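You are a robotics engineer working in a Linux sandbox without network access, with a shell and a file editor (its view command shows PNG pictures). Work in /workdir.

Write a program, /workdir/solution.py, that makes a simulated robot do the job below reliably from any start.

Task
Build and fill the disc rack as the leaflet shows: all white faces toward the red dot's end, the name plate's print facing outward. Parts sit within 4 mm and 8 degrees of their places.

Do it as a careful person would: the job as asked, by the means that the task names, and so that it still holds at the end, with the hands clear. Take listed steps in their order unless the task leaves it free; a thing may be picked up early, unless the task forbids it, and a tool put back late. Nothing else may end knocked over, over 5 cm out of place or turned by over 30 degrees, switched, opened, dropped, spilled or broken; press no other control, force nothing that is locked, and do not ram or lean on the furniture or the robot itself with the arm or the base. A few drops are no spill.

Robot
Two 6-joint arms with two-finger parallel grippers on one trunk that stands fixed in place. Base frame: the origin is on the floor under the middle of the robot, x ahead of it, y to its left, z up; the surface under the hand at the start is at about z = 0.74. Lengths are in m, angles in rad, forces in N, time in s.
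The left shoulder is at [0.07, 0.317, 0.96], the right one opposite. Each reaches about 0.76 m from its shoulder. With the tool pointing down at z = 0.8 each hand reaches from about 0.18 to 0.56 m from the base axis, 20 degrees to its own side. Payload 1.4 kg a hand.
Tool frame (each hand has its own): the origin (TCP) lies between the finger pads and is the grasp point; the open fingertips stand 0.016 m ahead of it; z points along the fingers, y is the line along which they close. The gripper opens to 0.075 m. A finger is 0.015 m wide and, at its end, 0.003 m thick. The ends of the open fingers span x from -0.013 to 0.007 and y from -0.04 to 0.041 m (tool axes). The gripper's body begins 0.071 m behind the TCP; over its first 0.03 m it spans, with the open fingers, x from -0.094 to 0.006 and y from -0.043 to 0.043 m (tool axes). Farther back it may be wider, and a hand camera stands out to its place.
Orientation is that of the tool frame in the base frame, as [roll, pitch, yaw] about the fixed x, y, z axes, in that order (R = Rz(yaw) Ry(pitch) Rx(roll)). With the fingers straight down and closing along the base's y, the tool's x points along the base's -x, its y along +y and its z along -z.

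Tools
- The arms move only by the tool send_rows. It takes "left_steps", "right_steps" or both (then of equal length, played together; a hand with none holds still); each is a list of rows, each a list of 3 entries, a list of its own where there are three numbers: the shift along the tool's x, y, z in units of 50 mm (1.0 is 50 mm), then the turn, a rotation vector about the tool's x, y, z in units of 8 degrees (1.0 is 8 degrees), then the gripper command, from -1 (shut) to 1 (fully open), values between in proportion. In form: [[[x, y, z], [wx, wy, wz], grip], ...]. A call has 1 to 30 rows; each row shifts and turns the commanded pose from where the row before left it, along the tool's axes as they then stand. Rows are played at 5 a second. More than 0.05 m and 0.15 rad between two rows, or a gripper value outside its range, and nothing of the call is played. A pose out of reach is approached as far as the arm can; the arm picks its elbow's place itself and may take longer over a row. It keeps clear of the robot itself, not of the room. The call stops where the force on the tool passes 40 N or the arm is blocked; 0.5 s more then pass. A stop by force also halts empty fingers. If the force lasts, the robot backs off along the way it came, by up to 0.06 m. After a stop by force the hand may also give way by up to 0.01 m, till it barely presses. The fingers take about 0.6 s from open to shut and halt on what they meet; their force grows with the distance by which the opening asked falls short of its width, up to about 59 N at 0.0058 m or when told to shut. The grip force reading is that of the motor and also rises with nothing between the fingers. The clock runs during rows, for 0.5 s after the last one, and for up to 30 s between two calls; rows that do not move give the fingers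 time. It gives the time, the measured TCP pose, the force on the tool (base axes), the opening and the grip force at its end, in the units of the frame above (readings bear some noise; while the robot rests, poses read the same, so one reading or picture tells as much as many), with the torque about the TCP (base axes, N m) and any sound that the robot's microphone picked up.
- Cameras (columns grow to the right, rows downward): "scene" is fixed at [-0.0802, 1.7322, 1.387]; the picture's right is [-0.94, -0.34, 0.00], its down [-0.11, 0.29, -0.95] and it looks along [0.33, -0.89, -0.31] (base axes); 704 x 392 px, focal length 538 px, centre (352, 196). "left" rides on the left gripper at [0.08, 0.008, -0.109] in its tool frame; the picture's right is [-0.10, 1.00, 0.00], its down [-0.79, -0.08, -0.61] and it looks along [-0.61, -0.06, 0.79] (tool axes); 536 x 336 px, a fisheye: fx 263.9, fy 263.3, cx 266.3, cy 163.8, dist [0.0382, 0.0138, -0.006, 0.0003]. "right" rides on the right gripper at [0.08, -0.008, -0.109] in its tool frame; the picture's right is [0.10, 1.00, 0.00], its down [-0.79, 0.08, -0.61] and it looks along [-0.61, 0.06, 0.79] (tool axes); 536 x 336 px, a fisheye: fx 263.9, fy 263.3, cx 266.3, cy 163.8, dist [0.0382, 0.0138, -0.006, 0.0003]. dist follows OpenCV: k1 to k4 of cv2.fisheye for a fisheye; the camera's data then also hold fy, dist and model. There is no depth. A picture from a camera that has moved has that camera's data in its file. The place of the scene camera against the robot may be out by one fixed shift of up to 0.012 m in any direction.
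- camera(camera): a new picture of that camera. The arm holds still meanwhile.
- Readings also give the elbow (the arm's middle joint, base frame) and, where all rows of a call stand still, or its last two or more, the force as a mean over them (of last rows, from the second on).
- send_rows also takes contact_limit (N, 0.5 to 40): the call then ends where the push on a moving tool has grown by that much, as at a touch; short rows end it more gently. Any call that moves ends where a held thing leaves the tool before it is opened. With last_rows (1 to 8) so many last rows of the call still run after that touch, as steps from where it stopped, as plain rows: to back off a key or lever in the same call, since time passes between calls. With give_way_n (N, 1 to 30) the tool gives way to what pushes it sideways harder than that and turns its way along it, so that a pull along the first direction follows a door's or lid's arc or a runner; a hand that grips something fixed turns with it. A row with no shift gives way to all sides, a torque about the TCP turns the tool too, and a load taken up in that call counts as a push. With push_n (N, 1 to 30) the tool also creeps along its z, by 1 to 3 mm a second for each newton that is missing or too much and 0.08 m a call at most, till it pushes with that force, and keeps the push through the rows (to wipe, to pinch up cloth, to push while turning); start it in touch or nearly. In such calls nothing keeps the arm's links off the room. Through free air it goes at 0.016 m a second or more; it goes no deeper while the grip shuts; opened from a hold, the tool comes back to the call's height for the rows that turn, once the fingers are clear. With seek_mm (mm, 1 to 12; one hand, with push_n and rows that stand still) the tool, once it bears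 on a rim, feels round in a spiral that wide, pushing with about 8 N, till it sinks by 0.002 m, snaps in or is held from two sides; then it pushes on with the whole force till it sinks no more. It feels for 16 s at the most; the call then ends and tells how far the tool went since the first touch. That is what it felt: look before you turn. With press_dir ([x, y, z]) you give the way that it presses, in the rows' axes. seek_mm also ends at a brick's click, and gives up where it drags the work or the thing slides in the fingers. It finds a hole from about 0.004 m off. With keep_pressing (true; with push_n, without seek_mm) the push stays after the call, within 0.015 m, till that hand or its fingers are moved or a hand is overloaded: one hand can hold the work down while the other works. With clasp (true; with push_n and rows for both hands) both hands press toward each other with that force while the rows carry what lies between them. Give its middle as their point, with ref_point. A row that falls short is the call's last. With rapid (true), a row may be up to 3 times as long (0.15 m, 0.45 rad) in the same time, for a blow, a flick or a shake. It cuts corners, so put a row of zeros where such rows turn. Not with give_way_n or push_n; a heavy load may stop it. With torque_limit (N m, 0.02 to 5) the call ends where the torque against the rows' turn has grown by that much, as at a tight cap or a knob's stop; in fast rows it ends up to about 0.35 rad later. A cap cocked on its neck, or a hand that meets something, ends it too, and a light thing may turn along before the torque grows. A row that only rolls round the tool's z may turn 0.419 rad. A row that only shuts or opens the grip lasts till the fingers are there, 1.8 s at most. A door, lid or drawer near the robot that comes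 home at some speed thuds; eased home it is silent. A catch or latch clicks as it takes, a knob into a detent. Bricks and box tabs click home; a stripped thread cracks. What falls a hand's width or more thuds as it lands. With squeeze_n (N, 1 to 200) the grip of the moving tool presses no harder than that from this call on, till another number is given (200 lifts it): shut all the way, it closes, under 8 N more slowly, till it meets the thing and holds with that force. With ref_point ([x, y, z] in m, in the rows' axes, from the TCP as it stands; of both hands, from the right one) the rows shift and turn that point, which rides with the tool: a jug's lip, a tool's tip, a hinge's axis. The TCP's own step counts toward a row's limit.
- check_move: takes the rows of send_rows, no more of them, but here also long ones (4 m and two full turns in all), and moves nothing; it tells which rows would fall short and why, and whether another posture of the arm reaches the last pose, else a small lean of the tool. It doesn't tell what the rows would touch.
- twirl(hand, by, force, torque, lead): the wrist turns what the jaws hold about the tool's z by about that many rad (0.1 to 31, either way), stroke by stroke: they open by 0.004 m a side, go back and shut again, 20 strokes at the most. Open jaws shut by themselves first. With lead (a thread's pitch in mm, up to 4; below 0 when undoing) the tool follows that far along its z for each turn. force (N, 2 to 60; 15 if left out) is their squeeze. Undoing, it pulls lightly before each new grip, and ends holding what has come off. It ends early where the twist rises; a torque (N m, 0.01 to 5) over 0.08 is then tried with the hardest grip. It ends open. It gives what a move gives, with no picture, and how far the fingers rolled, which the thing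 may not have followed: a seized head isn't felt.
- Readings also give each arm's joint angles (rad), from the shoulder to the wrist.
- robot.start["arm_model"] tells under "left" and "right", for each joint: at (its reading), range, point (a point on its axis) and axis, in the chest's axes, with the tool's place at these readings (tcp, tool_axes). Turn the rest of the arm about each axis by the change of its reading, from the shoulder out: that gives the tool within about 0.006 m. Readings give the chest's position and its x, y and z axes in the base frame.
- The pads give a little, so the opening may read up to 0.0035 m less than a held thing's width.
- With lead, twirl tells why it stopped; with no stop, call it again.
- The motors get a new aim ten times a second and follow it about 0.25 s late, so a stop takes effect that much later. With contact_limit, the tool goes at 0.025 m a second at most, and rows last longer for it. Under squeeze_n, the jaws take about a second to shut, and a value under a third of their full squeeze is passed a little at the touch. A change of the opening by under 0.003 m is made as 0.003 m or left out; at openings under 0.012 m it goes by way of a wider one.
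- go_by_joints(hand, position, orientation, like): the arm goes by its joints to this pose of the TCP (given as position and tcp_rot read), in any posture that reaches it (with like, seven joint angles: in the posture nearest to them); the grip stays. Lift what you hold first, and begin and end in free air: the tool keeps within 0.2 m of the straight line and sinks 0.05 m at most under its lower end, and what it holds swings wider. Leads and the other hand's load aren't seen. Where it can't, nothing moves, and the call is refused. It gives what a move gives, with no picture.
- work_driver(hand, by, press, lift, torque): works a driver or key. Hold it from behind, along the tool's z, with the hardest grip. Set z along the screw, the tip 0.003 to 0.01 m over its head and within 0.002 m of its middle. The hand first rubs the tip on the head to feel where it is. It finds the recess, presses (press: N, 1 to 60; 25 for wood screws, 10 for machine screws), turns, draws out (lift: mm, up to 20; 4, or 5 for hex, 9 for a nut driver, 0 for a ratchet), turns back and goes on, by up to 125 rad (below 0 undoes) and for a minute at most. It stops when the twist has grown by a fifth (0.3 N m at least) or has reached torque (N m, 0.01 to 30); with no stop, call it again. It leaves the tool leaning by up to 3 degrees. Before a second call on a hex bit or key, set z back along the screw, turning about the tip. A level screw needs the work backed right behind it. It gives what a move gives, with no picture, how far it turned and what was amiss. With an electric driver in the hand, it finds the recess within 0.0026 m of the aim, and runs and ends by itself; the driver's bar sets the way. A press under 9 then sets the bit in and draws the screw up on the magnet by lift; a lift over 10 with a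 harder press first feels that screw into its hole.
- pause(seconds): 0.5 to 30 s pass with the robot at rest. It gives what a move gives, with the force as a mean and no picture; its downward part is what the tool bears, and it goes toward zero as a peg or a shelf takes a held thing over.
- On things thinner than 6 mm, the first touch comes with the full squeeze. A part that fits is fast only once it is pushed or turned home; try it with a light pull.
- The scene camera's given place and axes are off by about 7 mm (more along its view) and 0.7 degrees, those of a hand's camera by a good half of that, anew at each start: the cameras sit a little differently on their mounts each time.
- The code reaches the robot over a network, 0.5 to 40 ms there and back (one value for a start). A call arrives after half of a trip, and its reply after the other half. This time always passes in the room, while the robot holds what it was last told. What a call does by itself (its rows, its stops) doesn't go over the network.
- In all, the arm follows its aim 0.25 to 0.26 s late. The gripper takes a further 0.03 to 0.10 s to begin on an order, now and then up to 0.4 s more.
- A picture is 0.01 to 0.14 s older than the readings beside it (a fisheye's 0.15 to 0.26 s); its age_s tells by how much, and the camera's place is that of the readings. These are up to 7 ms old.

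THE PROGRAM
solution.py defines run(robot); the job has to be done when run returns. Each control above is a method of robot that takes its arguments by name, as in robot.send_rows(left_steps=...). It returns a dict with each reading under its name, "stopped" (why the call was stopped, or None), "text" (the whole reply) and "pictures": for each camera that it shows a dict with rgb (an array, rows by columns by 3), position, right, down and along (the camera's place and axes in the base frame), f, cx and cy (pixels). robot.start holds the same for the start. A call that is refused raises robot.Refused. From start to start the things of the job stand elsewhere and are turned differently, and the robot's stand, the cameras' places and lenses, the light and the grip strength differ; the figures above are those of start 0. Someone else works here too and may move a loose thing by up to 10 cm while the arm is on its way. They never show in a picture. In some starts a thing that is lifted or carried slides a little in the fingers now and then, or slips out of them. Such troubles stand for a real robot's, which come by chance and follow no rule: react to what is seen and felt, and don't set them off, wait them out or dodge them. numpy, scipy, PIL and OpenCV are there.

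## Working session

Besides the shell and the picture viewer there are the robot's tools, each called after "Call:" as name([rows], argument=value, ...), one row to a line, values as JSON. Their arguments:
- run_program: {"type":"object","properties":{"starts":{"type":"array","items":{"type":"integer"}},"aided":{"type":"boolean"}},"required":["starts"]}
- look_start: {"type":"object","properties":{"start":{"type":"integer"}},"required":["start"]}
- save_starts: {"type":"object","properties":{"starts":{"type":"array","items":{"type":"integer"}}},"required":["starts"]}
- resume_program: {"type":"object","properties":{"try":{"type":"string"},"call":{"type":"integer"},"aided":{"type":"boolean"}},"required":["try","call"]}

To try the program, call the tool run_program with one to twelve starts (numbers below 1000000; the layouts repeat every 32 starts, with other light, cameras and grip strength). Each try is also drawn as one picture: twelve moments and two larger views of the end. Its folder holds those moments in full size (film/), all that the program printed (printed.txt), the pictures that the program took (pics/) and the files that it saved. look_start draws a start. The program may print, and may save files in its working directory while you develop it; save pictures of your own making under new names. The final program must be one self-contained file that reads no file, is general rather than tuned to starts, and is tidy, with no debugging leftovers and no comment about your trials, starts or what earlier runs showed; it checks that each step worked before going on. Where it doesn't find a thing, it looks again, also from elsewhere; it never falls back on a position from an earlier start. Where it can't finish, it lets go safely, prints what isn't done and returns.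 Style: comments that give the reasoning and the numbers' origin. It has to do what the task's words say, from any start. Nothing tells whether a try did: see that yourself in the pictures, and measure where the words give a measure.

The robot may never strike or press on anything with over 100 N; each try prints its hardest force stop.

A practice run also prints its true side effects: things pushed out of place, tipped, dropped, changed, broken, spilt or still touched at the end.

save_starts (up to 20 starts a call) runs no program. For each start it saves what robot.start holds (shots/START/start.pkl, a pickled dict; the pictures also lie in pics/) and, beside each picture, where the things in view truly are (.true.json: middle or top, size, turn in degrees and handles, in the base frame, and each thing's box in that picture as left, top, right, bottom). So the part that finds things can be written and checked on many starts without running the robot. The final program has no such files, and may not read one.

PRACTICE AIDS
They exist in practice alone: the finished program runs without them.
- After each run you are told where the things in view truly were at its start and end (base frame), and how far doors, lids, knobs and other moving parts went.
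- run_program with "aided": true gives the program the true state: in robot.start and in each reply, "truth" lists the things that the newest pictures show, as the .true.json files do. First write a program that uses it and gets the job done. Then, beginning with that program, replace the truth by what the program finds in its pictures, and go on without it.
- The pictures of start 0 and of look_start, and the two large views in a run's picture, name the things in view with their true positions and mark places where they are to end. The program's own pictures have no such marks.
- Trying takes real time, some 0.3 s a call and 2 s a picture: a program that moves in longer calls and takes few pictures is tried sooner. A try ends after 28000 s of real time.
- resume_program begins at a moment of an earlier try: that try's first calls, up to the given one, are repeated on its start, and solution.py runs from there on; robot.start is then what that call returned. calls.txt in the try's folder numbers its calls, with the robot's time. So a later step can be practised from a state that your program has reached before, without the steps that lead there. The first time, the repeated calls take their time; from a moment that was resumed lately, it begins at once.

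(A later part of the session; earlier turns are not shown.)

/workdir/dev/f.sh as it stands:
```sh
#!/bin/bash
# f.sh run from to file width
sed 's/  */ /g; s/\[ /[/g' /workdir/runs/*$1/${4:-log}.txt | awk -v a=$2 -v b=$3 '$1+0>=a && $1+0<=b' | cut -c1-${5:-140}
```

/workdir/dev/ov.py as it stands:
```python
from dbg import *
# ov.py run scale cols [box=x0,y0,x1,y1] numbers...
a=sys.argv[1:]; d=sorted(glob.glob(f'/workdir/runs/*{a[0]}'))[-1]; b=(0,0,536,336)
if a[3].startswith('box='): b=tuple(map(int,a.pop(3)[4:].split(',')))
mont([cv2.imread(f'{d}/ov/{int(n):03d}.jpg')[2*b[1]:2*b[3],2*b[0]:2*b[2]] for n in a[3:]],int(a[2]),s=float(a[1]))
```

Call:
run_program(starts=[178,165,141,164,134,138,142,145,140,129,130,149])

```text
start 178: the program ran to its end; ended at 1099 s after 1019 calls; force stops 0; side effects: none; picture: runs/027_start178/film.png
truly, at the start (base frame, m): rack plinth middle [0.625, -0.082, 0.761], turned 46.0 degrees; rack rail middle [0.445, -0.042, 0.764], turned -136.0 degrees; divider middle [0.6, 0.188, 0.767], turned -136.0 degrees; divider middle [0.574, 0.163, 0.767], turned -136.0 degrees; divider middle [0.548, 0.138, 0.767], turned -136.0 degrees; divider middle [0.522, 0.113, 0.767], turned -136.0 degrees; divider middle [0.646, 0.14, 0.767], turned -136.0 degrees; divider middle [0.62, 0.115, 0.767], turned -136.0 degrees; divider middle [0.594, 0.09, 0.767], turned -136.0 degrees; name plate middle [0.644, 0.064, 0.761], turned -136.0 degrees; show disc middle [0.286, -0.388, 0.745], turned -125.0 degrees; show disc middle [0.247, -0.232, 0.745], turned -151.0 degrees; show disc middle [0.261, -0.029, 0.745], turned 28.0 degrees; show disc middle [0.436, -0.153, 0.745], turned -134.0 degrees; show disc middle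 [0.354, -0.343, 0.745], turned -159.0 degrees; show disc middle [0.514, -0.416, 0.745], turned -131.0 degrees
truly, at the end (base frame, m): rack plinth middle [0.625, -0.083, 0.761], turned 46.0 degrees; rack rail middle [0.366, -0.045, 0.764], turned -139.0 degrees; divider middle [0.6, 0.188, 0.767], turned -136.0 degrees; divider middle [0.574, 0.163, 0.767], turned -136.0 degrees; divider middle [0.548, 0.138, 0.767], turned -136.0 degrees; divider middle [0.522, 0.113, 0.767], turned -136.0 degrees; divider middle [0.646, 0.14, 0.767], turned -136.0 degrees; divider middle [0.62, 0.115, 0.767], turned -136.0 degrees; divider middle [0.594, 0.09, 0.767], turned -136.0 degrees; name plate middle [0.644, 0.064, 0.761], turned -136.0 degrees; show disc middle [0.286, -0.388, 0.745], turned -125.0 degrees; show disc middle [0.247, -0.232, 0.745], turned -151.0 degrees; show disc middle [0.261, -0.029, 0.745], turned 28.0 degrees; show disc middle [0.326, 0.037, 0.745], turned -102.0 degrees; show disc middle [0.354, -0.343, 0.745], turned -159.0 degrees; show disc middle [0.514, -0.416, 0.745], turned -131.0 degrees
Trying again, as the rail does not go in.
Trying again, as the rail does not go in.
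Trying again, as the rail does not go in.
Trying again, as the rail does not go in.
Trying again, as the rail does not go in.
Trying again, as the rail does not go in.
Trying again, as the rail does not go in.
Trying again, as no free place is known for the rail.
Trying again, as the rail does not go in.
Trying again, as no free place is known for the rail.
Giving up, as no free place is known for the rail.
Not put in: rail, divider no. 1, divider no. 2, divider no. 3, divider no. 4, divider no. 5, divider no. 6, divider no. 7, disc no. 1, disc no. 2, disc no. 3, disc no. 4, disc no. 5, disc no. 6, disc no. 7, disc no. 8, name plate.
robot 1099s, real 1561s, cpu 175s, 349 pictures

start 165: the program ran to its end; ended at 784 s after 664 calls; force stops 0; side effects: none; picture: runs/027_start165/film.png
truly, at the start (base frame, m): rack plinth middle [0.504, 0.235, 0.761], turned 91.0 degrees; rack rail middle [0.295, 0.163, 0.764], turned -148.0 degrees; divider middle [0.434, 0.558, 0.767], turned -76.0 degrees; divider middle [0.443, 0.523, 0.767], turned -76.0 degrees; divider middle [0.451, 0.488, 0.767], turned -76.0 degrees; divider middle [0.46, 0.453, 0.767], turned -76.0 degrees; divider middle [0.498, 0.574, 0.767], turned -76.0 degrees; divider middle [0.507, 0.539, 0.767], turned -76.0 degrees; divider middle [0.515, 0.504, 0.767], turned -76.0 degrees; name plate middle [0.563, 0.535, 0.761], turned -76.0 degrees; show disc middle [0.246, -0.037, 0.745], turned -177.0 degrees; show disc middle [0.335, -0.045, 0.745], turned -82.0 degrees; show disc middle [0.525, -0.172, 0.745], turned 59.0 degrees; show disc middle [0.426, 0.025, 0.745], turned -72.0 degrees; show disc middle [0.469, -0.076, 0.745], turned -126.0 degrees; show disc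 middle [0.408, -0.226, 0.745], turned 157.0 degrees
truly, at the end (base frame, m): rack plinth middle [0.504, 0.235, 0.761], turned 91.0 degrees; rack rail middle [0.486, 0.235, 0.792], turned -89.0 degrees; divider middle [0.486, 0.176, 0.795], turned -89.0 degrees; divider middle [0.486, 0.196, 0.795], turned -89.0 degrees; divider middle [0.485, 0.215, 0.795], turned -89.0 degrees; name plate middle [0.546, 0.236, 0.774], turned 91.0 degrees; show disc middle [0.487, 0.167, 0.809], turned 0.0 degrees; show disc middle [0.487, 0.187, 0.809], turned 1.0 degrees; show disc middle [0.484, 0.303, 0.809], turned 1.0 degrees; show disc middle [0.485, 0.226, 0.809], turned 1.0 degrees; show disc middle [0.486, 0.264, 0.809], turned 1.0 degrees; show disc middle [0.485, 0.245, 0.809], turned 1.0 degrees; show disc middle [0.485, 0.284, 0.809], turned 1.0 degrees; show disc middle [0.487, 0.206, 0.809], turned -179.0 degrees; slotted block middle [0.499, 0.519, 0.748], turned -76.0 degrees
robot 784s, real 1067s, cpu 85s, 221 pictures

start 141: the program ran to its end; ended at 859 s after 660 calls; force stops 0; side effects: none; picture: runs/027_start141/film.png
truly, at the start (base frame, m): rack plinth middle [0.655, 0.172, 0.761], turned -92.0 degrees; rack rail middle [0.443, 0.154, 0.764], turned 32.0 degrees; divider middle [0.383, 0.406, 0.767], turned -74.0 degrees; divider middle [0.393, 0.372, 0.767], turned -74.0 degrees; divider middle [0.402, 0.337, 0.767], turned -74.0 degrees; divider middle [0.412, 0.302, 0.767], turned -74.0 degrees; divider middle [0.446, 0.424, 0.767], turned -74.0 degrees; divider middle [0.456, 0.39, 0.767], turned -74.0 degrees; divider middle [0.466, 0.355, 0.767], turned -74.0 degrees; name plate middle [0.513, 0.387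, 0.761], turned -74.0 degrees; show disc middle [0.37, -0.012, 0.745], turned -114.0 degrees; show disc middle [0.504, -0.102, 0.745], turned -58.0 degrees; show disc middle [0.414, -0.278, 0.745], turned -141.0 degrees; show disc middle [0.489, 0.032, 0.745], turned -70.0 degrees; show disc middle [0.628, -0.107, 0.745], turned -64.0 degrees; show disc middle [0.574, -0.334, 0.745], turned 57.0 degrees
truly, at the end (base frame, m): rack plinth middle [0.479, 0.116, 0.761], turned -91.0 degrees; rack rail middle [0.496, 0.116, 0.792], turned 89.0 degrees; divider middle [0.497, 0.174, 0.795], turned -91.0 degrees; divider middle [0.497, 0.155, 0.795], turned -91.0 degrees; divider middle [0.496, 0.135, 0.795], turned -91.0 degrees; divider middle [0.496, 0.116, 0.795], turned -91.0 degrees; name plate middle [0.437, 0.117, 0.774], turned -91.0 degrees; show disc middle [0.497, 0.164, 0.809], turned -1.0 degrees; show disc middle [0.496, 0.107, 0.809], turned 179.0 degrees; show disc middle [0.496, 0.125, 0.809], turned -1.0 degrees; show disc middle [0.498, 0.184, 0.809], turned 179.0 degrees; show disc middle [0.495, 0.068, 0.809], turned 179.0 degrees; show disc middle [0.495, 0.047, 0.809], turned 179.0 degrees; show disc middle [0.497, 0.145, 0.809], turned 179.0 degrees; show disc middle [0.496, 0.086, 0.809], turned -1.0 degrees; slotted block middle [0.448, 0.369, 0.748], turned -74.0 degrees
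robot 859s, real 1123s, cpu 85s, 209 pictures

start 164: the program ran to its end; ended at 837 s after 692 calls; force stops 0; side effects: none; picture: runs/027_start164/film.png
truly, at the start (base frame, m): rack plinth middle [0.618, 0.208, 0.761], turned -104.0 degrees; rack rail middle [0.415, 0.208, 0.764], turned -100.0 degrees; divider middle [0.431, 0.545, 0.767], turned -80.0 degrees; divider middle [0.438, 0.51, 0.767], turned -80.0 degrees; divider middle [0.444, 0.474, 0.767], turned -80.0 degrees; divider middle [0.45, 0.439, 0.767], turned -80.0 degrees; divider middle [0.496, 0.557, 0.767], turned -80.0 degrees; divider middle [0.503, 0.521, 0.767], turned -80.0 degrees; divider middle [0.509, 0.486, 0.767], turned -80.0 degrees; name plate middle [0.559, 0.513, 0.761], turned -80.0 degrees; show disc middle [0.68, 0.0, 0.745], turned 83.0 degrees; show disc middle [0.448, -0.065, 0.745], turned -63.0 degrees; show disc middle [0.333, -0.142, 0.745], turned 41.0 degrees; show disc middle [0.492, 0.014, 0.745], turned -72.0 degrees; show disc middle [0.602, -0.081, 0.745], turned -95.0 degrees; show disc middle [0.458, -0.204, 0.745], turned -136.0 degrees
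truly, at the end (base frame, m): rack plinth middle [0.524, 0.23, 0.761], turned -104.0 degrees; rack rail middle [0.541, 0.225, 0.792], turned -104.0 degrees; divider middle [0.555, 0.282, 0.795], turned -104.0 degrees; divider middle [0.55, 0.263, 0.795], turned -104.0 degrees; divider middle [0.546, 0.244, 0.795], turned -104.0 degrees; divider middle [0.541, 0.226, 0.795], turned -104.0 degrees; name plate middle [0.484, 0.24, 0.774], turned -104.0 degrees; show disc middle [0.525, 0.16, 0.809], turned 166.0 degrees; show disc middle [0.548, 0.254, 0.809], turned 166.0 degrees; show disc middle [0.558, 0.292, 0.809], turned 166.0 degrees; show disc middle [0.544, 0.235, 0.809], turned 166.0 degrees; show disc middle [0.53, 0.179, 0.809], turned 166.0 degrees; show disc middle [0.539, 0.217, 0.809], turned -14.0 degrees; show disc middle [0.535, 0.197, 0.809], turned 166.0 degrees; show disc middle [0.553, 0.273, 0.809], turned 166.0 degrees; slotted block middle [0.492, 0.501, 0.748], turned -80.0 degrees
robot 837s, real 1142s, cpu 101s, 230 pictures

start 134: the program ran to its end; ended at 938 s after 782 calls; force stops 0; side effects: none; picture: runs/027_start134/film.png
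truly, at the start (base frame, m): rack plinth middle [0.461, 0.171, 0.761], turned -93.0 degrees; rack rail middle [0.288, 0.285, 0.764], turned -50.0 degrees; divider middle [0.431, 0.511, 0.767], turned -92.0 degrees; divider middle [0.43, 0.475, 0.767], turned -92.0 degrees; divider middle [0.429, 0.439, 0.767], turned -92.0 degrees; divider middle [0.428, 0.403, 0.767], turned -92.0 degrees; divider middle [0.497, 0.509, 0.767], turned -92.0 degrees; divider middle [0.496, 0.473, 0.767], turned -92.0 degrees; divider middle [0.495, 0.437, 0.767], turned -92.0 degrees; name plate middle [0.55, 0.453, 0.761], turned -92.0 degrees; show disc middle [0.571, 0.169, 0.745], turned -69.0 degrees; show disc middle [0.364, -0.091, 0.745], turned -59.0 degrees; show disc middle [0.346, 0.058, 0.745], turned 86.0 degrees; show disc middle [0.386, -0.013, 0.745], turned -92.0 degrees; show disc middle [0.448, -0.017, 0.745], turned -87.0 degrees; show disc middle [0.46, -0.147, 0.745], turned -58.0 degrees
truly, at the end (base frame, m): rack plinth middle [0.461, 0.171, 0.761], turned -93.0 degrees; rack rail middle [0.479, 0.171, 0.792], turned 87.0 degrees; divider middle [0.481, 0.229, 0.795], turned -93.0 degrees; divider middle [0.481, 0.209, 0.795], turned -93.0 degrees; divider middle [0.479, 0.19, 0.795], turned -93.0 degrees; divider middle [0.478, 0.171, 0.795], turned -93.0 degrees; name plate middle [0.419, 0.174, 0.774], turned -93.0 degrees; show disc middle [0.481, 0.219, 0.809], turned -3.0 degrees; show disc middle [0.479, 0.181, 0.809], turned 177.0 degrees; show disc middle [0.48, 0.199, 0.809], turned 177.0 degrees; show disc middle [0.477, 0.161, 0.809], turned 177.0 degrees; show disc middle [0.477, 0.141, 0.809], turned 177.0 degrees; show disc middle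 [0.475, 0.122, 0.809], turned -3.0 degrees; show disc middle [0.476, 0.102, 0.809], turned 177.0 degrees; show disc middle [0.483, 0.239, 0.809], turned -3.0 degrees; slotted block middle [0.482, 0.455, 0.748], turned -92.0 degrees
Trying again, as no free place is known for the rail.
robot 938s, real 1197s, cpu 111s, 257 pictures

start 138: the program ran to its end; ended at 840 s after 705 calls; force stops 0; side effects: none; picture: runs/027_start138/film.png
truly, at the start (base frame, m): rack plinth middle [0.513, 0.17, 0.761], turned -95.0 degrees; rack rail middle [0.293, 0.245, 0.764], turned -132.0 degrees; divider middle [0.376, 0.539, 0.767], turned -98.0 degrees; divider middle [0.371, 0.504, 0.767], turned -98.0 degrees; divider middle [0.366, 0.468, 0.767], turned -98.0 degrees; divider middle [0.361, 0.432, 0.767], turned -98.0 degrees; divider middle [0.442, 0.53, 0.767], turned -98.0 degrees; divider middle [0.436, 0.494, 0.767], turned -98.0 degrees; divider middle [0.431, 0.459, 0.767], turned -98.0 degrees; name plate middle [0.487, 0.469, 0.761], turned -98.0 degrees; show disc middle [0.51, -0.145, 0.745], turned -94.0 degrees; show disc middle [0.373, 0.016, 0.745], turned -104.0 degrees; show disc middle [0.262, 0.089, 0.745], turned -161.0 degrees; show disc middle [0.448, -0.016, 0.745], turned -93.0 degrees; show disc middle [0.374, -0.12, 0.745], turned -80.0 degrees; show disc middle [0.229, -0.178, 0.745], turned 71.0 degrees
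truly, at the end (base frame, m): rack plinth middle [0.513, 0.17, 0.761], turned -95.0 degrees; rack rail middle [0.53, 0.168, 0.792], turned -95.0 degrees; divider middle [0.531, 0.168, 0.795], turned -95.0 degrees; divider middle [0.529, 0.148, 0.795], turned -95.0 degrees; divider middle [0.527, 0.129, 0.795], turned -95.0 degrees; divider middle [0.526, 0.11, 0.795], turned -95.0 degrees; name plate middle [0.471, 0.173, 0.774], turned -95.0 degrees; show disc middle [0.525, 0.1, 0.809], turned -5.0 degrees; show disc middle [0.531, 0.178, 0.809], turned 175.0 degrees; show disc middle [0.535, 0.217, 0.809], turned 175.0 degrees; show disc middle [0.528, 0.139, 0.809], turned 175.0 degrees; show disc middle [0.529, 0.159, 0.809], turned 175.0 degrees; show disc middle [0.534, 0.197, 0.809], turned 175.0 degrees; show disc middle [0.527, 0.119, 0.809], turned 175.0 degrees; show disc middle [0.537, 0.236, 0.809], turned -5.0 degrees; slotted block middle [0.421, 0.478, 0.748], turned -98.0 degrees
robot 840s, real 1129s, cpu 94s, 229 pictures

start 142: the program ran to its end; ended at 1063 s after 852 calls; force stops 1, the hardest at 40 N; side effects: none; picture: runs/027_start142/film.png
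truly, at the start (base frame, m): rack plinth middle [0.508, 0.211, 0.761], turned -107.0 degrees; rack rail middle [0.298, 0.272, 0.764], turned -107.0 degrees; divider middle [0.357, 0.576, 0.767], turned -72.0 degrees; divider middle [0.368, 0.542, 0.767], turned -72.0 degrees; divider middle [0.379, 0.507, 0.767], turned -72.0 degrees; divider middle [0.39, 0.473, 0.767], turned -72.0 degrees; divider middle [0.42, 0.596, 0.767], turned -72.0 degrees; divider middle [0.431, 0.562, 0.767], turned -72.0 degrees; divider middle [0.442, 0.528, 0.767], turned -72.0 degrees; name plate middle [0.488, 0.562, 0.761], turned -72.0 degrees; show disc middle [0.542, -0.117, 0.745], turned 65.0 degrees; show disc middle [0.34, 0.011, 0.745], turned -73.0 degrees; show disc middle [0.354, -0.209, 0.745], turned -52.0 degrees; show disc middle [0.421, 0.017, 0.745], turned -91.0 degrees; show disc middle [0.36, -0.088, 0.745], turned -63.0 degrees; show disc middle [0.313, 0.085, 0.745], turned -137.0 degrees
truly, at the end (base frame, m): rack plinth middle [0.508, 0.211, 0.761], turned -107.0 degrees; rack rail middle [0.525, 0.205, 0.792], turned -107.0 degrees; divider middle [0.542, 0.261, 0.795], turned -107.0 degrees; divider middle [0.537, 0.242, 0.795], turned -107.0 degrees; divider middle [0.531, 0.224, 0.795], turned -107.0 degrees; divider middle [0.525, 0.205, 0.795], turned -107.0 degrees; divider middle [0.519, 0.186, 0.795], turned -107.0 degrees; divider middle [0.514, 0.168, 0.795], turned -107.0 degrees; divider middle [0.508, 0.149, 0.795], turned -107.0 degrees; name plate middle [0.315, 0.082, 0.742], turned 56.0 degrees; show disc middle [0.511, 0.158, 0.809], turned 163.0 degrees; show disc middle [0.54, 0.252, 0.809], turned 163.0 degrees; show disc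 middle [0.527, 0.215, 0.809], turned -17.0 degrees; show disc middle [0.523, 0.196, 0.809], turned 163.0 degrees; show disc middle [0.533, 0.233, 0.809], turned 163.0 degrees; show disc middle [0.545, 0.271, 0.809], turned -17.0 degrees
Trying again, as the plinth is not where it was.
Trying again, as the plinth is not where it was.
Trying again, as the plinth is not where it was.
Trying again, as the plinth is not where it was.
Trying again, as the name plate is not where it was.
Trying again, as the fingers shut to 16 mm at the name plate.
Trying again, as the name plate is not where it was.
Trying again, as stopped in row 3 (right hand): the arm was blocked (hand on the other arm); the commanded pose is now the measured one.
Trying again, as the name plate is not where it was.
Trying again, as stopped in row 3 (right hand): the force on the tool passed its limit at 40 N (the readings are from after the stop) (hand on the other arm); the commanded pose is now the measured one.
Giving up, as stopped in row 1 (left hand): the arm was blocked (hand on the other arm); the commanded pose is now the measured one.
Not put in: name plate.
robot 1063s, real 1382s, cpu 147s, 271 pictures

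start 145: the program ran to its end; ended at 899 s after 732 calls; force stops 0; side effects: none; picture: runs/027_start145/film.png
truly, at the start (base frame, m): rack plinth middle [0.458, 0.109, 0.761], turned -75.0 degrees; rack rail middle [0.296, 0.402, 0.764], turned 75.0 degrees; divider middle [0.445, 0.451, 0.767], turned -99.0 degrees; divider middle [0.44, 0.415, 0.767], turned -99.0 degrees; divider middle [0.434, 0.38, 0.767], turned -99.0 degrees; divider middle [0.429, 0.344, 0.767], turned -99.0 degrees; divider middle [0.511, 0.441, 0.767], turned -99.0 degrees; divider middle [0.505, 0.405, 0.767], turned -99.0 degrees; divider middle [0.5, 0.37, 0.767], turned -99.0 degrees; name plate middle [0.556, 0.379, 0.761], turned -99.0 degrees; show disc middle [0.199, -0.059, 0.745], turned 95.0 degrees; show disc middle [0.371, -0.147, 0.745], turned -76.0 degrees; show disc middle [0.213, -0.193, 0.745], turned -143.0 degrees; show disc middle [0.442, -0.099, 0.745], turned -91.0 degrees; show disc middle [0.463, -0.178, 0.745], turned -68.0 degrees; show disc middle [0.333, -0.308, 0.745], turned 98.0 degrees
truly, at the end (base frame, m): rack plinth middle [0.458, 0.109, 0.761], turned -75.0 degrees; rack rail middle [0.475, 0.113, 0.792], turned 105.0 degrees; divider middle [0.46, 0.17, 0.795], turned -75.0 degrees; divider middle [0.465, 0.151, 0.795], turned -75.0 degrees; divider middle [0.47, 0.132, 0.795], turned -75.0 degrees; divider middle [0.475, 0.113, 0.795], turned -75.0 degrees; divider middle [0.485, 0.075, 0.795], turned -75.0 degrees; divider middle [0.49, 0.057, 0.795], turned -75.0 degrees; name plate middle [0.418, 0.098, 0.774], turned -75.0 degrees; show disc middle [0.457, 0.18, 0.809], turned 15.0 degrees; show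 disc middle [0.468, 0.141, 0.809], turned -165.0 degrees; show disc middle [0.464, 0.16, 0.809], turned -165.0 degrees; show disc middle [0.473, 0.122, 0.809], turned -165.0 degrees; show disc middle [0.482, 0.086, 0.809], turned -165.0 degrees; show disc middle [0.478, 0.104, 0.809], turned -166.0 degrees; show disc middle [0.487, 0.066, 0.809], turned -165.0 degrees
robot 898s, real 1151s, cpu 107s, 238 pictures

start 140: the program ran to its end; ended at 771 s after 618 calls; force stops 0; side effects: none; picture: runs/027_start140/film.png
truly, at the start (base frame, m): rack plinth middle [0.48, 0.303, 0.761], turned 80.0 degrees; rack rail middle [0.308, 0.323, 0.764], turned 111.0 degrees; divider middle [0.287, 0.611, 0.767], turned -72.0 degrees; divider middle [0.298, 0.577, 0.767], turned -72.0 degrees; divider middle [0.309, 0.543, 0.767], turned -72.0 degrees; divider middle [0.321, 0.509, 0.767], turned -72.0 degrees; divider middle [0.35, 0.632, 0.767], turned -72.0 degrees; divider middle [0.361, 0.598, 0.767], turned -72.0 degrees; divider middle [0.372, 0.563, 0.767], turned -72.0 degrees; name plate middle [0.418, 0.597, 0.761], turned -72.0 degrees; show disc middle [0.298, 0.103, 0.745], turned 24.0 degrees; show disc middle [0.304, 0.023, 0.745], turned -116.0 degrees; show disc middle [0.22, 0.025, 0.745], turned 149.0 degrees; show disc middle [0.422, 0.101, 0.745], turned -117.0 degrees; show disc middle [0.449, 0.014, 0.745], turned -95.0 degrees; show disc middle [0.639, 0.001, 0.745], turned -42.0 degrees
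truly, at the end (base frame, m): rack plinth middle [0.48, 0.303, 0.761], turned 80.0 degrees; rack rail middle [0.462, 0.306, 0.792], turned 80.0 degrees; divider middle [0.462, 0.306, 0.795], turned -100.0 degrees; divider middle [0.465, 0.325, 0.795], turned -100.0 degrees; divider middle [0.469, 0.344, 0.795], turned -100.0 degrees; divider middle [0.472, 0.363, 0.795], turned -100.0 degrees; name plate middle [0.522, 0.296, 0.774], turned 80.0 degrees; show disc middle [0.456, 0.277, 0.809], turned 170.0 degrees; show disc middle [0.453, 0.258, 0.809], turned -10.0 degrees; show disc middle [0.451, 0.238, 0.809], turned -10.0 degrees; show disc middle [0.464, 0.316, 0.809], turned -10.0 degrees; show disc middle [0.468, 0.335, 0.809], turned -10.0 degrees; show disc middle [0.474, 0.373, 0.809], turned 170.0 degrees; show disc middle [0.471, 0.354, 0.809], turned -10.0 degrees; show disc middle [0.46, 0.296, 0.809], turned 170.0 degrees; slotted block middle [0.354, 0.576, 0.748], turned -72.0 degrees
robot 771s, real 1048s, cpu 81s, 204 pictures

start 129: the program ran to its end; ended at 861 s after 751 calls; force stops 0; side effects: none; picture: runs/027_start129/film.png
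truly, at the start (base frame, m): rack plinth middle [0.491, 0.236, 0.761], turned -102.0 degrees; rack rail middle [0.28, 0.29, 0.764], turned -37.0 degrees; divider middle [0.4, 0.546, 0.767], turned -79.0 degrees; divider middle [0.407, 0.51, 0.767], turned -79.0 degrees; divider middle [0.414, 0.475, 0.767], turned -79.0 degrees; divider middle [0.421, 0.44, 0.767], turned -79.0 degrees; divider middle [0.465, 0.559, 0.767], turned -79.0 degrees; divider middle [0.472, 0.523, 0.767], turned -79.0 degrees; divider middle [0.479, 0.488, 0.767], turned -79.0 degrees; name plate middle [0.529, 0.516, 0.761], turned -79.0 degrees; show disc middle [0.257, -0.067, 0.745], turned -118.0 degrees; show disc middle [0.245, 0.012, 0.745], turned -105.0 degrees; show disc middle [0.597, -0.099, 0.745], turned 31.0 degrees; show disc middle [0.398, 0.021, 0.745], turned -97.0 degrees; show disc middle [0.498, -0.046, 0.745], turned -79.0 degrees; show disc middle [0.49, -0.188, 0.745], turned -24.0 degrees
truly, at the end (base frame, m): rack plinth middle [0.491, 0.236, 0.761], turned -102.0 degrees; rack rail middle [0.508, 0.233, 0.792], turned -102.0 degrees; divider middle [0.508, 0.233, 0.795], turned -103.0 degrees; divider middle [0.504, 0.214, 0.795], turned -102.0 degrees; divider middle [0.499, 0.195, 0.795], turned -102.0 degrees; divider middle [0.495, 0.176, 0.795], turned -102.0 degrees; name plate middle [0.449, 0.245, 0.774], turned -102.0 degrees; show disc middle [0.518, 0.28, 0.809], turned 168.0 degrees; show disc middle [0.523, 0.3, 0.809], turned -12.0 degrees; show disc middle [0.493, 0.166, 0.809], turned 167.0 degrees; show disc middle [0.51, 0.243, 0.809], turned 168.0 degrees; show disc middle [0.506, 0.223, 0.809], turned 168.0 degrees; show disc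 middle [0.502, 0.204, 0.809], turned -12.0 degrees; show disc middle [0.497, 0.185, 0.809], turned 168.0 degrees; show disc middle [0.514, 0.261, 0.809], turned -12.0 degrees; slotted block middle [0.462, 0.503, 0.748], turned -79.0 degrees
robot 861s, real 1165s, cpu 85s, 247 pictures

start 130: the program ran to its end; ended at 803 s after 676 calls; force stops 0; side effects: none; picture: runs/027_start130/film.png
truly, at the start (base frame, m): rack plinth middle [0.457, 0.213, 0.761], turned -93.0 degrees; rack rail middle [0.355, 0.23, 0.764], turned -90.0 degrees; divider middle [0.392, 0.6, 0.767], turned -96.0 degrees; divider middle [0.389, 0.564, 0.767], turned -96.0 degrees; divider middle [0.385, 0.528, 0.767], turned -96.0 degrees; divider middle [0.381, 0.493, 0.767], turned -96.0 degrees; divider middle [0.458, 0.593, 0.767], turned -96.0 degrees; divider middle [0.454, 0.557, 0.767], turned -96.0 degrees; divider middle [0.45, 0.521, 0.767], turned -96.0 degrees; name plate middle [0.506, 0.533, 0.761], turned -96.0 degrees; show disc middle [0.259, 0.226, 0.745], turned 116.0 degrees; show disc middle [0.34, -0.008, 0.745], turned -91.0 degrees; show disc middle [0.563, -0.12, 0.745], turned -65.0 degrees; show disc middle [0.445, 0.014, 0.745], turned -83.0 degrees; show disc middle [0.37, -0.094, 0.745], turned -95.0 degrees; show disc middle [0.624, -0.028, 0.745], turned -134.0 degrees
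truly, at the end (base frame, m): rack plinth middle [0.457, 0.213, 0.761], turned -93.0 degrees; rack rail middle [0.474, 0.213, 0.792], turned -93.0 degrees; divider middle [0.473, 0.193, 0.795], turned -93.0 degrees; divider middle [0.472, 0.174, 0.795], turned -93.0 degrees; divider middle [0.471, 0.154, 0.795], turned -93.0 degrees; name plate middle [0.414, 0.215, 0.774], turned -93.0 degrees; show disc middle [0.476, 0.242, 0.809], turned 177.0 degrees; show disc middle [0.477, 0.261, 0.809], turned 177.0 degrees; show disc middle [0.472, 0.164, 0.809], turned -3.0 degrees; show disc middle [0.474, 0.203, 0.809], turned 177.0 degrees; show disc middle [0.475, 0.223, 0.809], turned 177.0 degrees; show disc middle [0.471, 0.144, 0.809], turned -3.0 degrees; show disc middle [0.473, 0.183, 0.809], turned 177.0 degrees; show disc middle [0.478, 0.28, 0.809], turned 177.0 degrees; slotted block middle [0.439, 0.541, 0.748], turned -96.0 degrees; leaflet middle [0.693, 0.25, 0.873], turned -90.0 degrees
robot 803s, real 1059s, cpu 83s, 224 pictures

start 149: the program ran to its end; ended at 796 s after 647 calls; force stops 0; side effects: none; picture: runs/027_start149/film.png
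truly, at the start (base frame, m): rack plinth middle [0.498, 0.108, 0.761], turned 89.0 degrees; rack rail middle [0.318, 0.184, 0.764], turned -99.0 degrees; divider middle [0.441, 0.512, 0.767], turned -120.0 degrees; divider middle [0.423, 0.481, 0.767], turned -120.0 degrees; divider middle [0.405, 0.449, 0.767], turned -120.0 degrees; divider middle [0.387, 0.418, 0.767], turned -120.0 degrees; divider middle [0.498, 0.479, 0.767], turned -120.0 degrees; divider middle [0.48, 0.448, 0.767], turned -120.0 degrees; divider middle [0.463, 0.417, 0.767], turned -120.0 degrees; name plate middle [0.518, 0.406, 0.761], turned -120.0 degrees; show disc middle [0.617, -0.234, 0.745], turned 177.0 degrees; show disc middle [0.359, -0.033, 0.745], turned -126.0 degrees; show disc middle [0.396, -0.196, 0.745], turned 151.0 degrees; show disc middle [0.418, -0.107, 0.745], turned -109.0 degrees; show disc middle [0.514, -0.208, 0.745], turned -108.0 degrees; show disc middle [0.606, -0.164, 0.745], turned -30.0 degrees
truly, at the end (base frame, m): rack plinth middle [0.498, 0.108, 0.761], turned 89.0 degrees; rack rail middle [0.48, 0.108, 0.792], turned -91.0 degrees; divider middle [0.481, 0.167, 0.795], turned -91.0 degrees; name plate middle [0.54, 0.106, 0.774], turned 89.0 degrees; show disc middle [0.481, 0.177, 0.809], turned -1.0 degrees; show disc middle [0.479, 0.039, 0.809], turned -1.0 degrees; show disc middle [0.479, 0.079, 0.809], turned -1.0 degrees; show disc middle [0.479, 0.059, 0.809], turned -1.0 degrees; show disc middle [0.481, 0.118, 0.809], turned -1.0 degrees; show disc middle [0.482, 0.156, 0.809], turned 179.0 degrees; show disc middle [0.479, 0.098, 0.809], turned -1.0 degrees; show disc middle [0.481, 0.137, 0.809], turned -1.0 degrees;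 slotted block middle [0.46, 0.439, 0.748], turned -120.0 degrees
robot 796s, real 1082s, cpu 95s, 212 pictures
```

```bash
cd /workdir/dev && bash f.sh 027_start178 130 215 log 130 | head -30; echo; bash f.sh 027_start142 800 1100 log 125 | grep -v "^[0-9]*s c[0-9]* p[0-9]* aim name" | tail -48
```

```text
132s c79 p21 aim rail [-0.5 -1.2 -0.6 0.2 -0.1 0.2] rai:0.90
133s c81 p22 aim rail [-0.3 -0.2 -0.2 -0.3 -0.1 0. ] rai:0.90
135s c84 p23 aim rail [-0. -0.2 0.2 -0.2 0.1 0. ] rai:0.89
145s c92 p23 PLAN rail left 0.93 left 1.64 13 13 
149s c95 p24 aim rail [-1.4 1.1 -0. -0.1 0.1 -0.4] rai:0.81
152s c98 p25 aim rail [0.6 1.3 -0.2 -0.2 0.3 -0.1] rai:0.86
154s c101 p26 aim rail [1. -0. -0.4 -0.1 0.3 0. ] rai:0.87
156s c104 p27 aim rail [-1.2 -0.3 -0.6 0.2 -0.4 0.3] rai:0.79 rai:0.00
165s c110 p28 aim plinth [0.3 1.6 -1.6 -0.2 -0.3 -0.3] pli:0.89 rai:0.84
168s c113 p29 aim plinth [-1.8 0.2 -1.1 0.2 -0.5 0.2] pli:0.86 rai:0.82
170s c115 p30 A rail [-1.07 1.58 -1.15] [0.07 0.13 0.75] [-9.7 4.2 9.6] 0.88 pli:0.88 rai:0.84
173s c119 p31 aim plinth [-1.7 0.9 0. 0.5 -0.9 -0.3] pli:0.91 rai:0.84
175s c122 p32 aim plinth [1.4 1.2 0.9 -0. 0.1 -0.2] pli:0.80 rai:0.85
178s c125 p33 aim plinth [3.3 -1.3 1.7 -0.1 0.7 -0.1] pli:0.82 rai:0.86
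179s c127 p34 aim plinth [-0.2 -1.2 0. 0.7 -0.3 0.3] pli:0.89 rai:0.85
181s c129 p35 A rail [-0.54 5.04 -0.04] [1.29 0.39 0.46] [1. -1. 5.] 0.9 pli:0.90 rai:0.85
185s c133 p36 aim plinth [-1.7 1.6 -1. 0.4 -0.4 0.1] pli:0.89 rai:0.86
187s c136 p37 aim plinth [2. 1.3 -0.2 -0.4 0.3 -0. ] pli:0.76 pli:0.00 rai:0.83
189s c139 p38 aim plinth [-1.5 0.4 0.1 0.1 -0.1 0. ] pli:0.92 rai:0.86
192s c141 p39 A rail [1.16 2.17 0.01] [0.46 0.41 0.37] [-1.6 0.4 2.4] 0.88 pli:0.88 rai:0.85
195s c145 p40 aim plinth [1. -1.5 -0.1 0. -0.1 -0. ] pli:0.88 rai:0.85
197s c148 p41 aim plinth [-0.7 -0.8 0.2 0.2 -0.3 0. ] pli:0.94 rai:0.86
200s c150 p42 A rail [1.64 5.67 0.03] [1.34 0.5 0.41] [3.3 -0.6 2.5] 0.89 pli:0.89 rai:0.86
203s c154 p43 aim plinth [4.3 -0.4 1.7 -0.4 0.4 0. ] pli:0.81 rai:0.86
205s c157 p44 aim plinth [-2.5 -0.2 -1.1 0.1 -0.2 0.3] pli:0.84 rai:0.86
206s c159 p45 aim plinth [-0.9 0.3 -1.1 0.3 0.1 0.2] pli:0.90 rai:0.86
209s c161 p46 A rail [-0. 4.48 -0.02] [1.28 0.56 0.07] [4.1 -2.3 2. ] 0.9 pli:0.90 rai:0.87
210s c163 p47 R rail [0.64 6.85 -0.04] [1.41 0.51 -0.16] [-8.4 6.1 5.9] 0.9 pli:0.90 rai:0.87
213s c167 p48 aim plinth [-3.9 1.5 -0.5 0.1 -0.4 0. ] pli:0.86 rai:0.86

809s c680 p227 aim disc no. 1 [1.2 1. -1.4 -0.3 0.1 -0.3] dis:0.84
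824s c687 p228 aim rail [1.8 -0.3 1.2 0.1 -0. 0.4] pli:0.76 pli:0.00 dis:0.74
827s c690 p229 aim rail [-1.4 -0.7 -2. 0. -0.2 0.1] pli:0.78 pli:0.00 dis:0.79
830s c693 p230 aim rail [-1.5 -0.7 -2.3 0.1 -0.3 -0.1] pli:0.78 pli:0.00 dis:0.71 dis:0.00
832s c695 p231 aim rail [-0.5 -0.7 0. 0.1 0.2 0.1] pli:0.78 pli:0.00 dis:0.78
835s c697 p232 A disc no. 1 [-0.47 1.37 -5.5 ] [-0.62 0.04 0.07] [-0.3 0.7 0.9] 0.77 pli:0.77 dis:0.72
837s c699 p233 C disc no. 1 [-0.3 1.03 -28.05] [-0.12 0.01 0.05] [4.2 -0.9 5.6] 0.77 pli:0.77 dis:0.60
841s c703 p234 SEATED disc no. 1 0.76 True pli:0.75 pli:0.00
846s c706 p235 stock 0 discs lost lef:0.99 pli:0.67 pli:0.69 hol:0.66
846s c706 p235 INK 0.6186352 True 
846s c706 p235 PLAN name plate left 0.96 left 0.35 22 22 
863s c720 p239 SETBACK the plinth is not where it was pli:0.00 pli:0.00
868s c723 p240 stock 0 discs lost hol:0.90 pli:0.00 pli:0.79 pli:0.00 pli:0.00 hol:0.91
868s c723 p240 PLAN name plate left 0 left 0.61 22 22 
875s c726 p241 aim plinth [-1.3 1.6 -2.5 -0.2 -0.7 0.4] pli:0.62 pli:0.00 nam:0.96
878s c729 p242 SETBACK the plinth is not where it was pli:0.00 pli:0.00
883s c732 p243 stock 0 discs lost hol:0.92 pli:0.00 pli:0.79 pli:0.00 pli:0.00 hol:0.95
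883s c732 p243 PLAN name plate left 0 left 1.08 22 22 
889s c735 p244 aim plinth [-1.4 0.8 -1.1 -0.1 -0.1 0.4] pli:0.62 pli:0.00 nam:0.98
892s c738 p245 SETBACK the plinth is not where it was pli:0.00 pli:0.00
898s c741 p246 stock 0 discs lost hol:0.97 pli:0.00 pli:0.80 pli:0.00 pli:0.00 hol:0.97
898s c741 p246 PLAN name plate left 0 left 1.55 22 22 
904s c744 p247 aim plinth [-1. -0.1 0.8 -0.3 0.3 0. ] pli:0.62 pli:0.00 nam:0.90
906s c746 p248 SETBACK the plinth is not where it was pli:0.00 pli:0.00
912s c749 p249 stock 0 discs lost hol:1.00 pli:0.00 pli:0.79 pli:0.00 pli:0.00 hol:1.00
912s c749 p249 RELAY name plate left 0 
924s c754 p249 PLAN name plate right 0.91 left 0.67 16 2 
951s c769 p253 given [-0.3 -0.4 -1.2 -0.6 0. -0.3] nam:0.91
958s c775 p255 SETBACK the name plate is not where it was nam:0.00
978s c783 p256 stock 0 discs lost lef:0.93 pli:0.00 pli:0.82 pli:0.00 pli:0.00 lea:1.00 lea:1.00 lea:1.00 lea:0.00 lea:0.00 l
984s c786 p257 stock 0 discs lost lef:0.85 pli:0.84 pli:0.84
988s c789 p258 stock 0 discs lost lef:0.94 pli:0.76 pli:0.76
992s c792 p259 stock 0 discs lost lef:0.86 pli:0.77 pli:0.77 hol:0.00 hol:0.00 hol:0.00 hol:0.99 hol:0.00 hol:0.00 hol:0.00 h
992s c792 p259 PLAN name plate right 0 left 0.68 16 2 
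1009s c797 p260 given [-0.3 -0.4 -1.2 -0.9 0. -0.2] nam:0.91
1030s c816 p267 SETBACK the fingers shut to 16 mm at the name plate 
1033s c818 p267 PLAN name plate right 0 left 0.67 16 2 
1037s c822 p268 given [0.9 0. -1. 0. -0.2 0. ] nam:0.00 nam:0.00
1040s c826 p269 SETBACK the name plate is not where it was nam:0.00
1041s c827 p269 STOPPED stopped in row 3 (right hand): the arm was blocked (hand on the other arm); the commanded pose is now
1041s c827 p269 SETBACK stopped in row 3 (right hand): the arm was blocked (hand on the other arm); the commanded pose is now
1043s c829 p269 PLAN name plate right 0 left 0.67 16 2 
1047s c833 p270 given [0.9 0. -1. 0. -0.2 0. ] nam:0.00 nam:0.00
1049s c837 p271 SETBACK the name plate is not where it was nam:0.00
1051s c839 p271 STOPPED stopped in row 3 (right hand): the force on the tool passed its limit at 40 N (the readings are from 
1051s c839 p271 SETBACK stopped in row 3 (right hand): the force on the tool passed its limit at 40 N (the readings are from 
1052s c840 p271 STOPPED stopped in row 1 (left hand): the arm was blocked (hand on the other arm); the commanded pose is now 
1052s c840 p271 SETBACK stopped in row 1 (left hand): the arm was blocked (hand on the other arm); the commanded pose is now 
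```

```bash
cd /workdir/dev && python ov.py 027_start142 0.7 2 239 242 255 267; bash f.sh 027_start142 950 1031 log 125 | grep "aim name"; bash f.sh 027_start178 160 211 moves 125
```

```text
956s c772 p254 aim name plate [3.3 4.4 14.8 0.9 1.7 -1.1] nam:1.00
1014s c800 p261 aim name plate [-1.2 6.6 -3.7 2.9 -1. -4.9] nam:0.97
1015s c802 p262 aim name plate [5.7 5.2 -2.8 -0.1 -0.1 -1.6] nam:0.97
1016s c804 p263 aim name plate [3.3 3.7 -1.4 -0.2 0.4 -0.9] nam:1.00
1018s c806 p264 aim name plate [2.9 2. -2. 0.1 0.1 -0.3] nam:0.97
1020s c809 p265 aim name plate [3.3 4. 6.9 0.2 1.3 -0.9] nam:1.00
1022s c812 p266 aim name plate [-0.5 -1.3 -1.4 0.3 0. 0.6] nam:1.00
1023s c814 p267 aim name plate [-0.2 -0.4 -1.6 0.1 -0. 0.6] nam:1.00
160.0 c107 left 4 {} [361.2 -38.9 798.6] [-48.5 29.2 113.9 -12.3 -0.2 0.5] [1.8 -1. -4.6] 30.0
163.9 c108 left 16 {} [613.3 -70.1 842.9] [-32.1 65.7 33.1 31.1 8.8 8.2] [-12.4 8.3 -1.3] 30.0
164.9 c109 left 2 {} [613. -70.8 840.1] [-32.1 66.6 31.6 32.3 9.2 8.6] [-11.1 6.1 -0.6] 30.0
166.5 c111 left 4 {} [610.8 -67.5 809. ] [-32. 68. 35.9 27.1 9.2 8.6] [-6.5 3.3 0.9] 30.0
167.5 c112 left 2 {} [613.3 -68.6 808.5] [-31.9 68.3 35.8 26.1 9.4 8.5] [-7. 4.5 -0.2] 30.0
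170.1 c114 left 9 {} [615.3 -69.1 803.3] [-31.8 68.8 36.6 24.1 9.6 8.4] [-9.7 4.2 9.6] 30.0
171.3 c116 left 2 {} [615.6 -69. 810.3] [-31.7 68.3 35.7 25.5 9.7 8.4] [0.3 -0.9 -4.9] 30.0
172.3 c117 left 2 {} [615. -69. 811.3] [-31.8 68.2 35.8 25.7 9.6 8.4] [7.1 -5.3 -3.1] 30.0
173.2 c118 left 2 {} [613.3 -68.2 810.4] [-31.9 67.9 36.3 25.9 9.6 9.1] [-1.6 1.2 -3.2] 30.0
174.5 c120 left 2 {} [613.1 -67.7 810.4] [-31.6 67.4 37.7 24.5 10.5 9. ] [-1. 0.1 -3.1] 30.0
175.4 c121 left 2 {} [615.2 -68.9 813.8] [-31.6 67.6 36.7 24.9 10.4 8.9] [-5.9 4.2 -1. ] 30.0
176.6 c123 left 2 {} [616.5 -68. 814.1] [-31.4 67.6 36.7 24.7 10.6 8.9] [-11.2 6.3 0.3] 30.0
177.6 c124 left 2 {} [616.5 -67.5 813.6] [-31.4 67.7 36.7 24.8 10.6 8.9] [0.2 -0.7 0.6] 30.0
178.8 c126 left 2 {} [615.3 -67.8 810.2] [-31.6 68.3 35.6 25.9 10.1 8.7] [-7. 4.7 -0.8] 30.0
181.4 c128 left 9 {} [617.5 -71.8 805.2] [-31.6 68.8 37. 22.4 10.7 8.7] [1. -1. 5.] 30.0
182.7 c130 left 2 {} [615.5 -70. 812.2] [-31.6 68.7 34.5 26.7 10.7 8.8] [-1.6 0.3 -3.8] 30.0
183.6 c131 left 2 {} [612.6 -67.9 808.8] [-31.6 68.2 36. 26.2 10.7 8.8] [9.2 -6.1 -3.3] 30.0
184.6 c132 left 2 {} [614.2 -69. 809.6] [-31.6 68.1 36.5 25. 10.5 8.8] [5.2 -2.8 -2.2] 30.0
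185.8 c134 left 2 {} [616.6 -69.1 813.5] [-31.3 68. 36. 25. 11.6 9.1] [-4.2 1.8 -2.7] 30.0
186.7 c135 left 2 {} [615.3 -68.3 811.8] [-31.3 68. 36.4 25.1 11.6 9.1] [10.2 -6.6 -3.1] 30.0
188.2 c137 left 2 {} [614.8 -66.5 808.6] [-31.2 68. 37. 24.7 11.3 9.3] [2.5 -1.1 -2.5] 30.0
189.2 c138 left 2 {} [615.3 -66.3 810.6] [-31.3 67.7 37.1 24.7 11. 9.1] [5.4 -3.2 -3.9] 30.0
191.8 c140 left 9 {} [618.7 -66.9 805.8] [-31.2 68.7 36.7 23.5 11. 9.2] [-1.6 0.4 2.4] 30.0
193.0 c142 left 2 {} [617.6 -66.6 816.5] [-31.2 67.4 36.6 24.9 11.1 9.2] [11.9 -7.3 -3.9] 30.0
193.9 c143 left 2 {} [615.3 -67.7 814.2] [-31.4 67.5 36.7 25.1 10.9 9.2] [-4. 3.2 -0.2] 30.0
194.9 c144 left 2 {} [617.4 -66.3 810.9] [-31.1 68.5 35.4 25.8 11.3 9.2] [-9. 4.2 0.4] 30.0
196.1 c146 left 2 {} [615.5 -65.3 807.7] [-31.1 68.1 36.9 24.7 11.4 9.3] [8.6 -6.2 -2. ] 30.0
197.1 c147 left 2 {} [615.6 -67.7 810.6] [-31.3 68.2 36. 25.4 11.2 9.1] [-3.4 1.8 -2.4] 30.0
199.7 c149 left 9 {} [619.6 -71.1 805.6] [-31.4 69.1 36.5 22.4 11.2 9.1] [3.3 -0.6 2.5] 30.0
200.9 c151 left 2 {} [617.6 -68.4 813.9] [-31.3 68.5 34.9 26.1 11.2 9.1] [1.7 0.1 -4.3] 30.0
201.8 c152 left 2 {} [612.6 -67.3 809.8] [-31.4 67.7 37. 25.3 11.2 8.9] [9.6 -4.9 -3.7] 30.0
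202.8 c153 left 2 {} [615.7 -69.3 814.9] [-31.3 67.8 36.1 25.3 11.7 9. ] [-6.8 3.9 -0.4] 30.0
204.0 c155 left 2 {} [614.6 -69.8 811.3] [-31.4 68. 36.4 24.9 11.5 9. ] [-0.3 0.1 0.8] 30.0
205.0 c156 left 2 {} [614. -68.4 808.2] [-31.4 68.1 36.7 24.8 11.3 9. ] [3.1 -0.6 0. ] 30.0
206.2 c158 left 2 {} [615.4 -69.1 810.2] [-31.4 68.1 36.6 24.4 11.3 9. ] [-10.3 5.7 0.4] 30.0
208.8 c160 left 9 {} [617.9 -71.2 805.9] [-31.4 68.6 37.3 22. 11.4 9.4] [4.1 -2.3 2. ] 30.0
210.0 c162 left 2 {} [620.6 -72.2 804.2] [-31.3 69.8 35.3 22.9 11.7 9.5] [-8.4 6.1 5.9] 30.0
```

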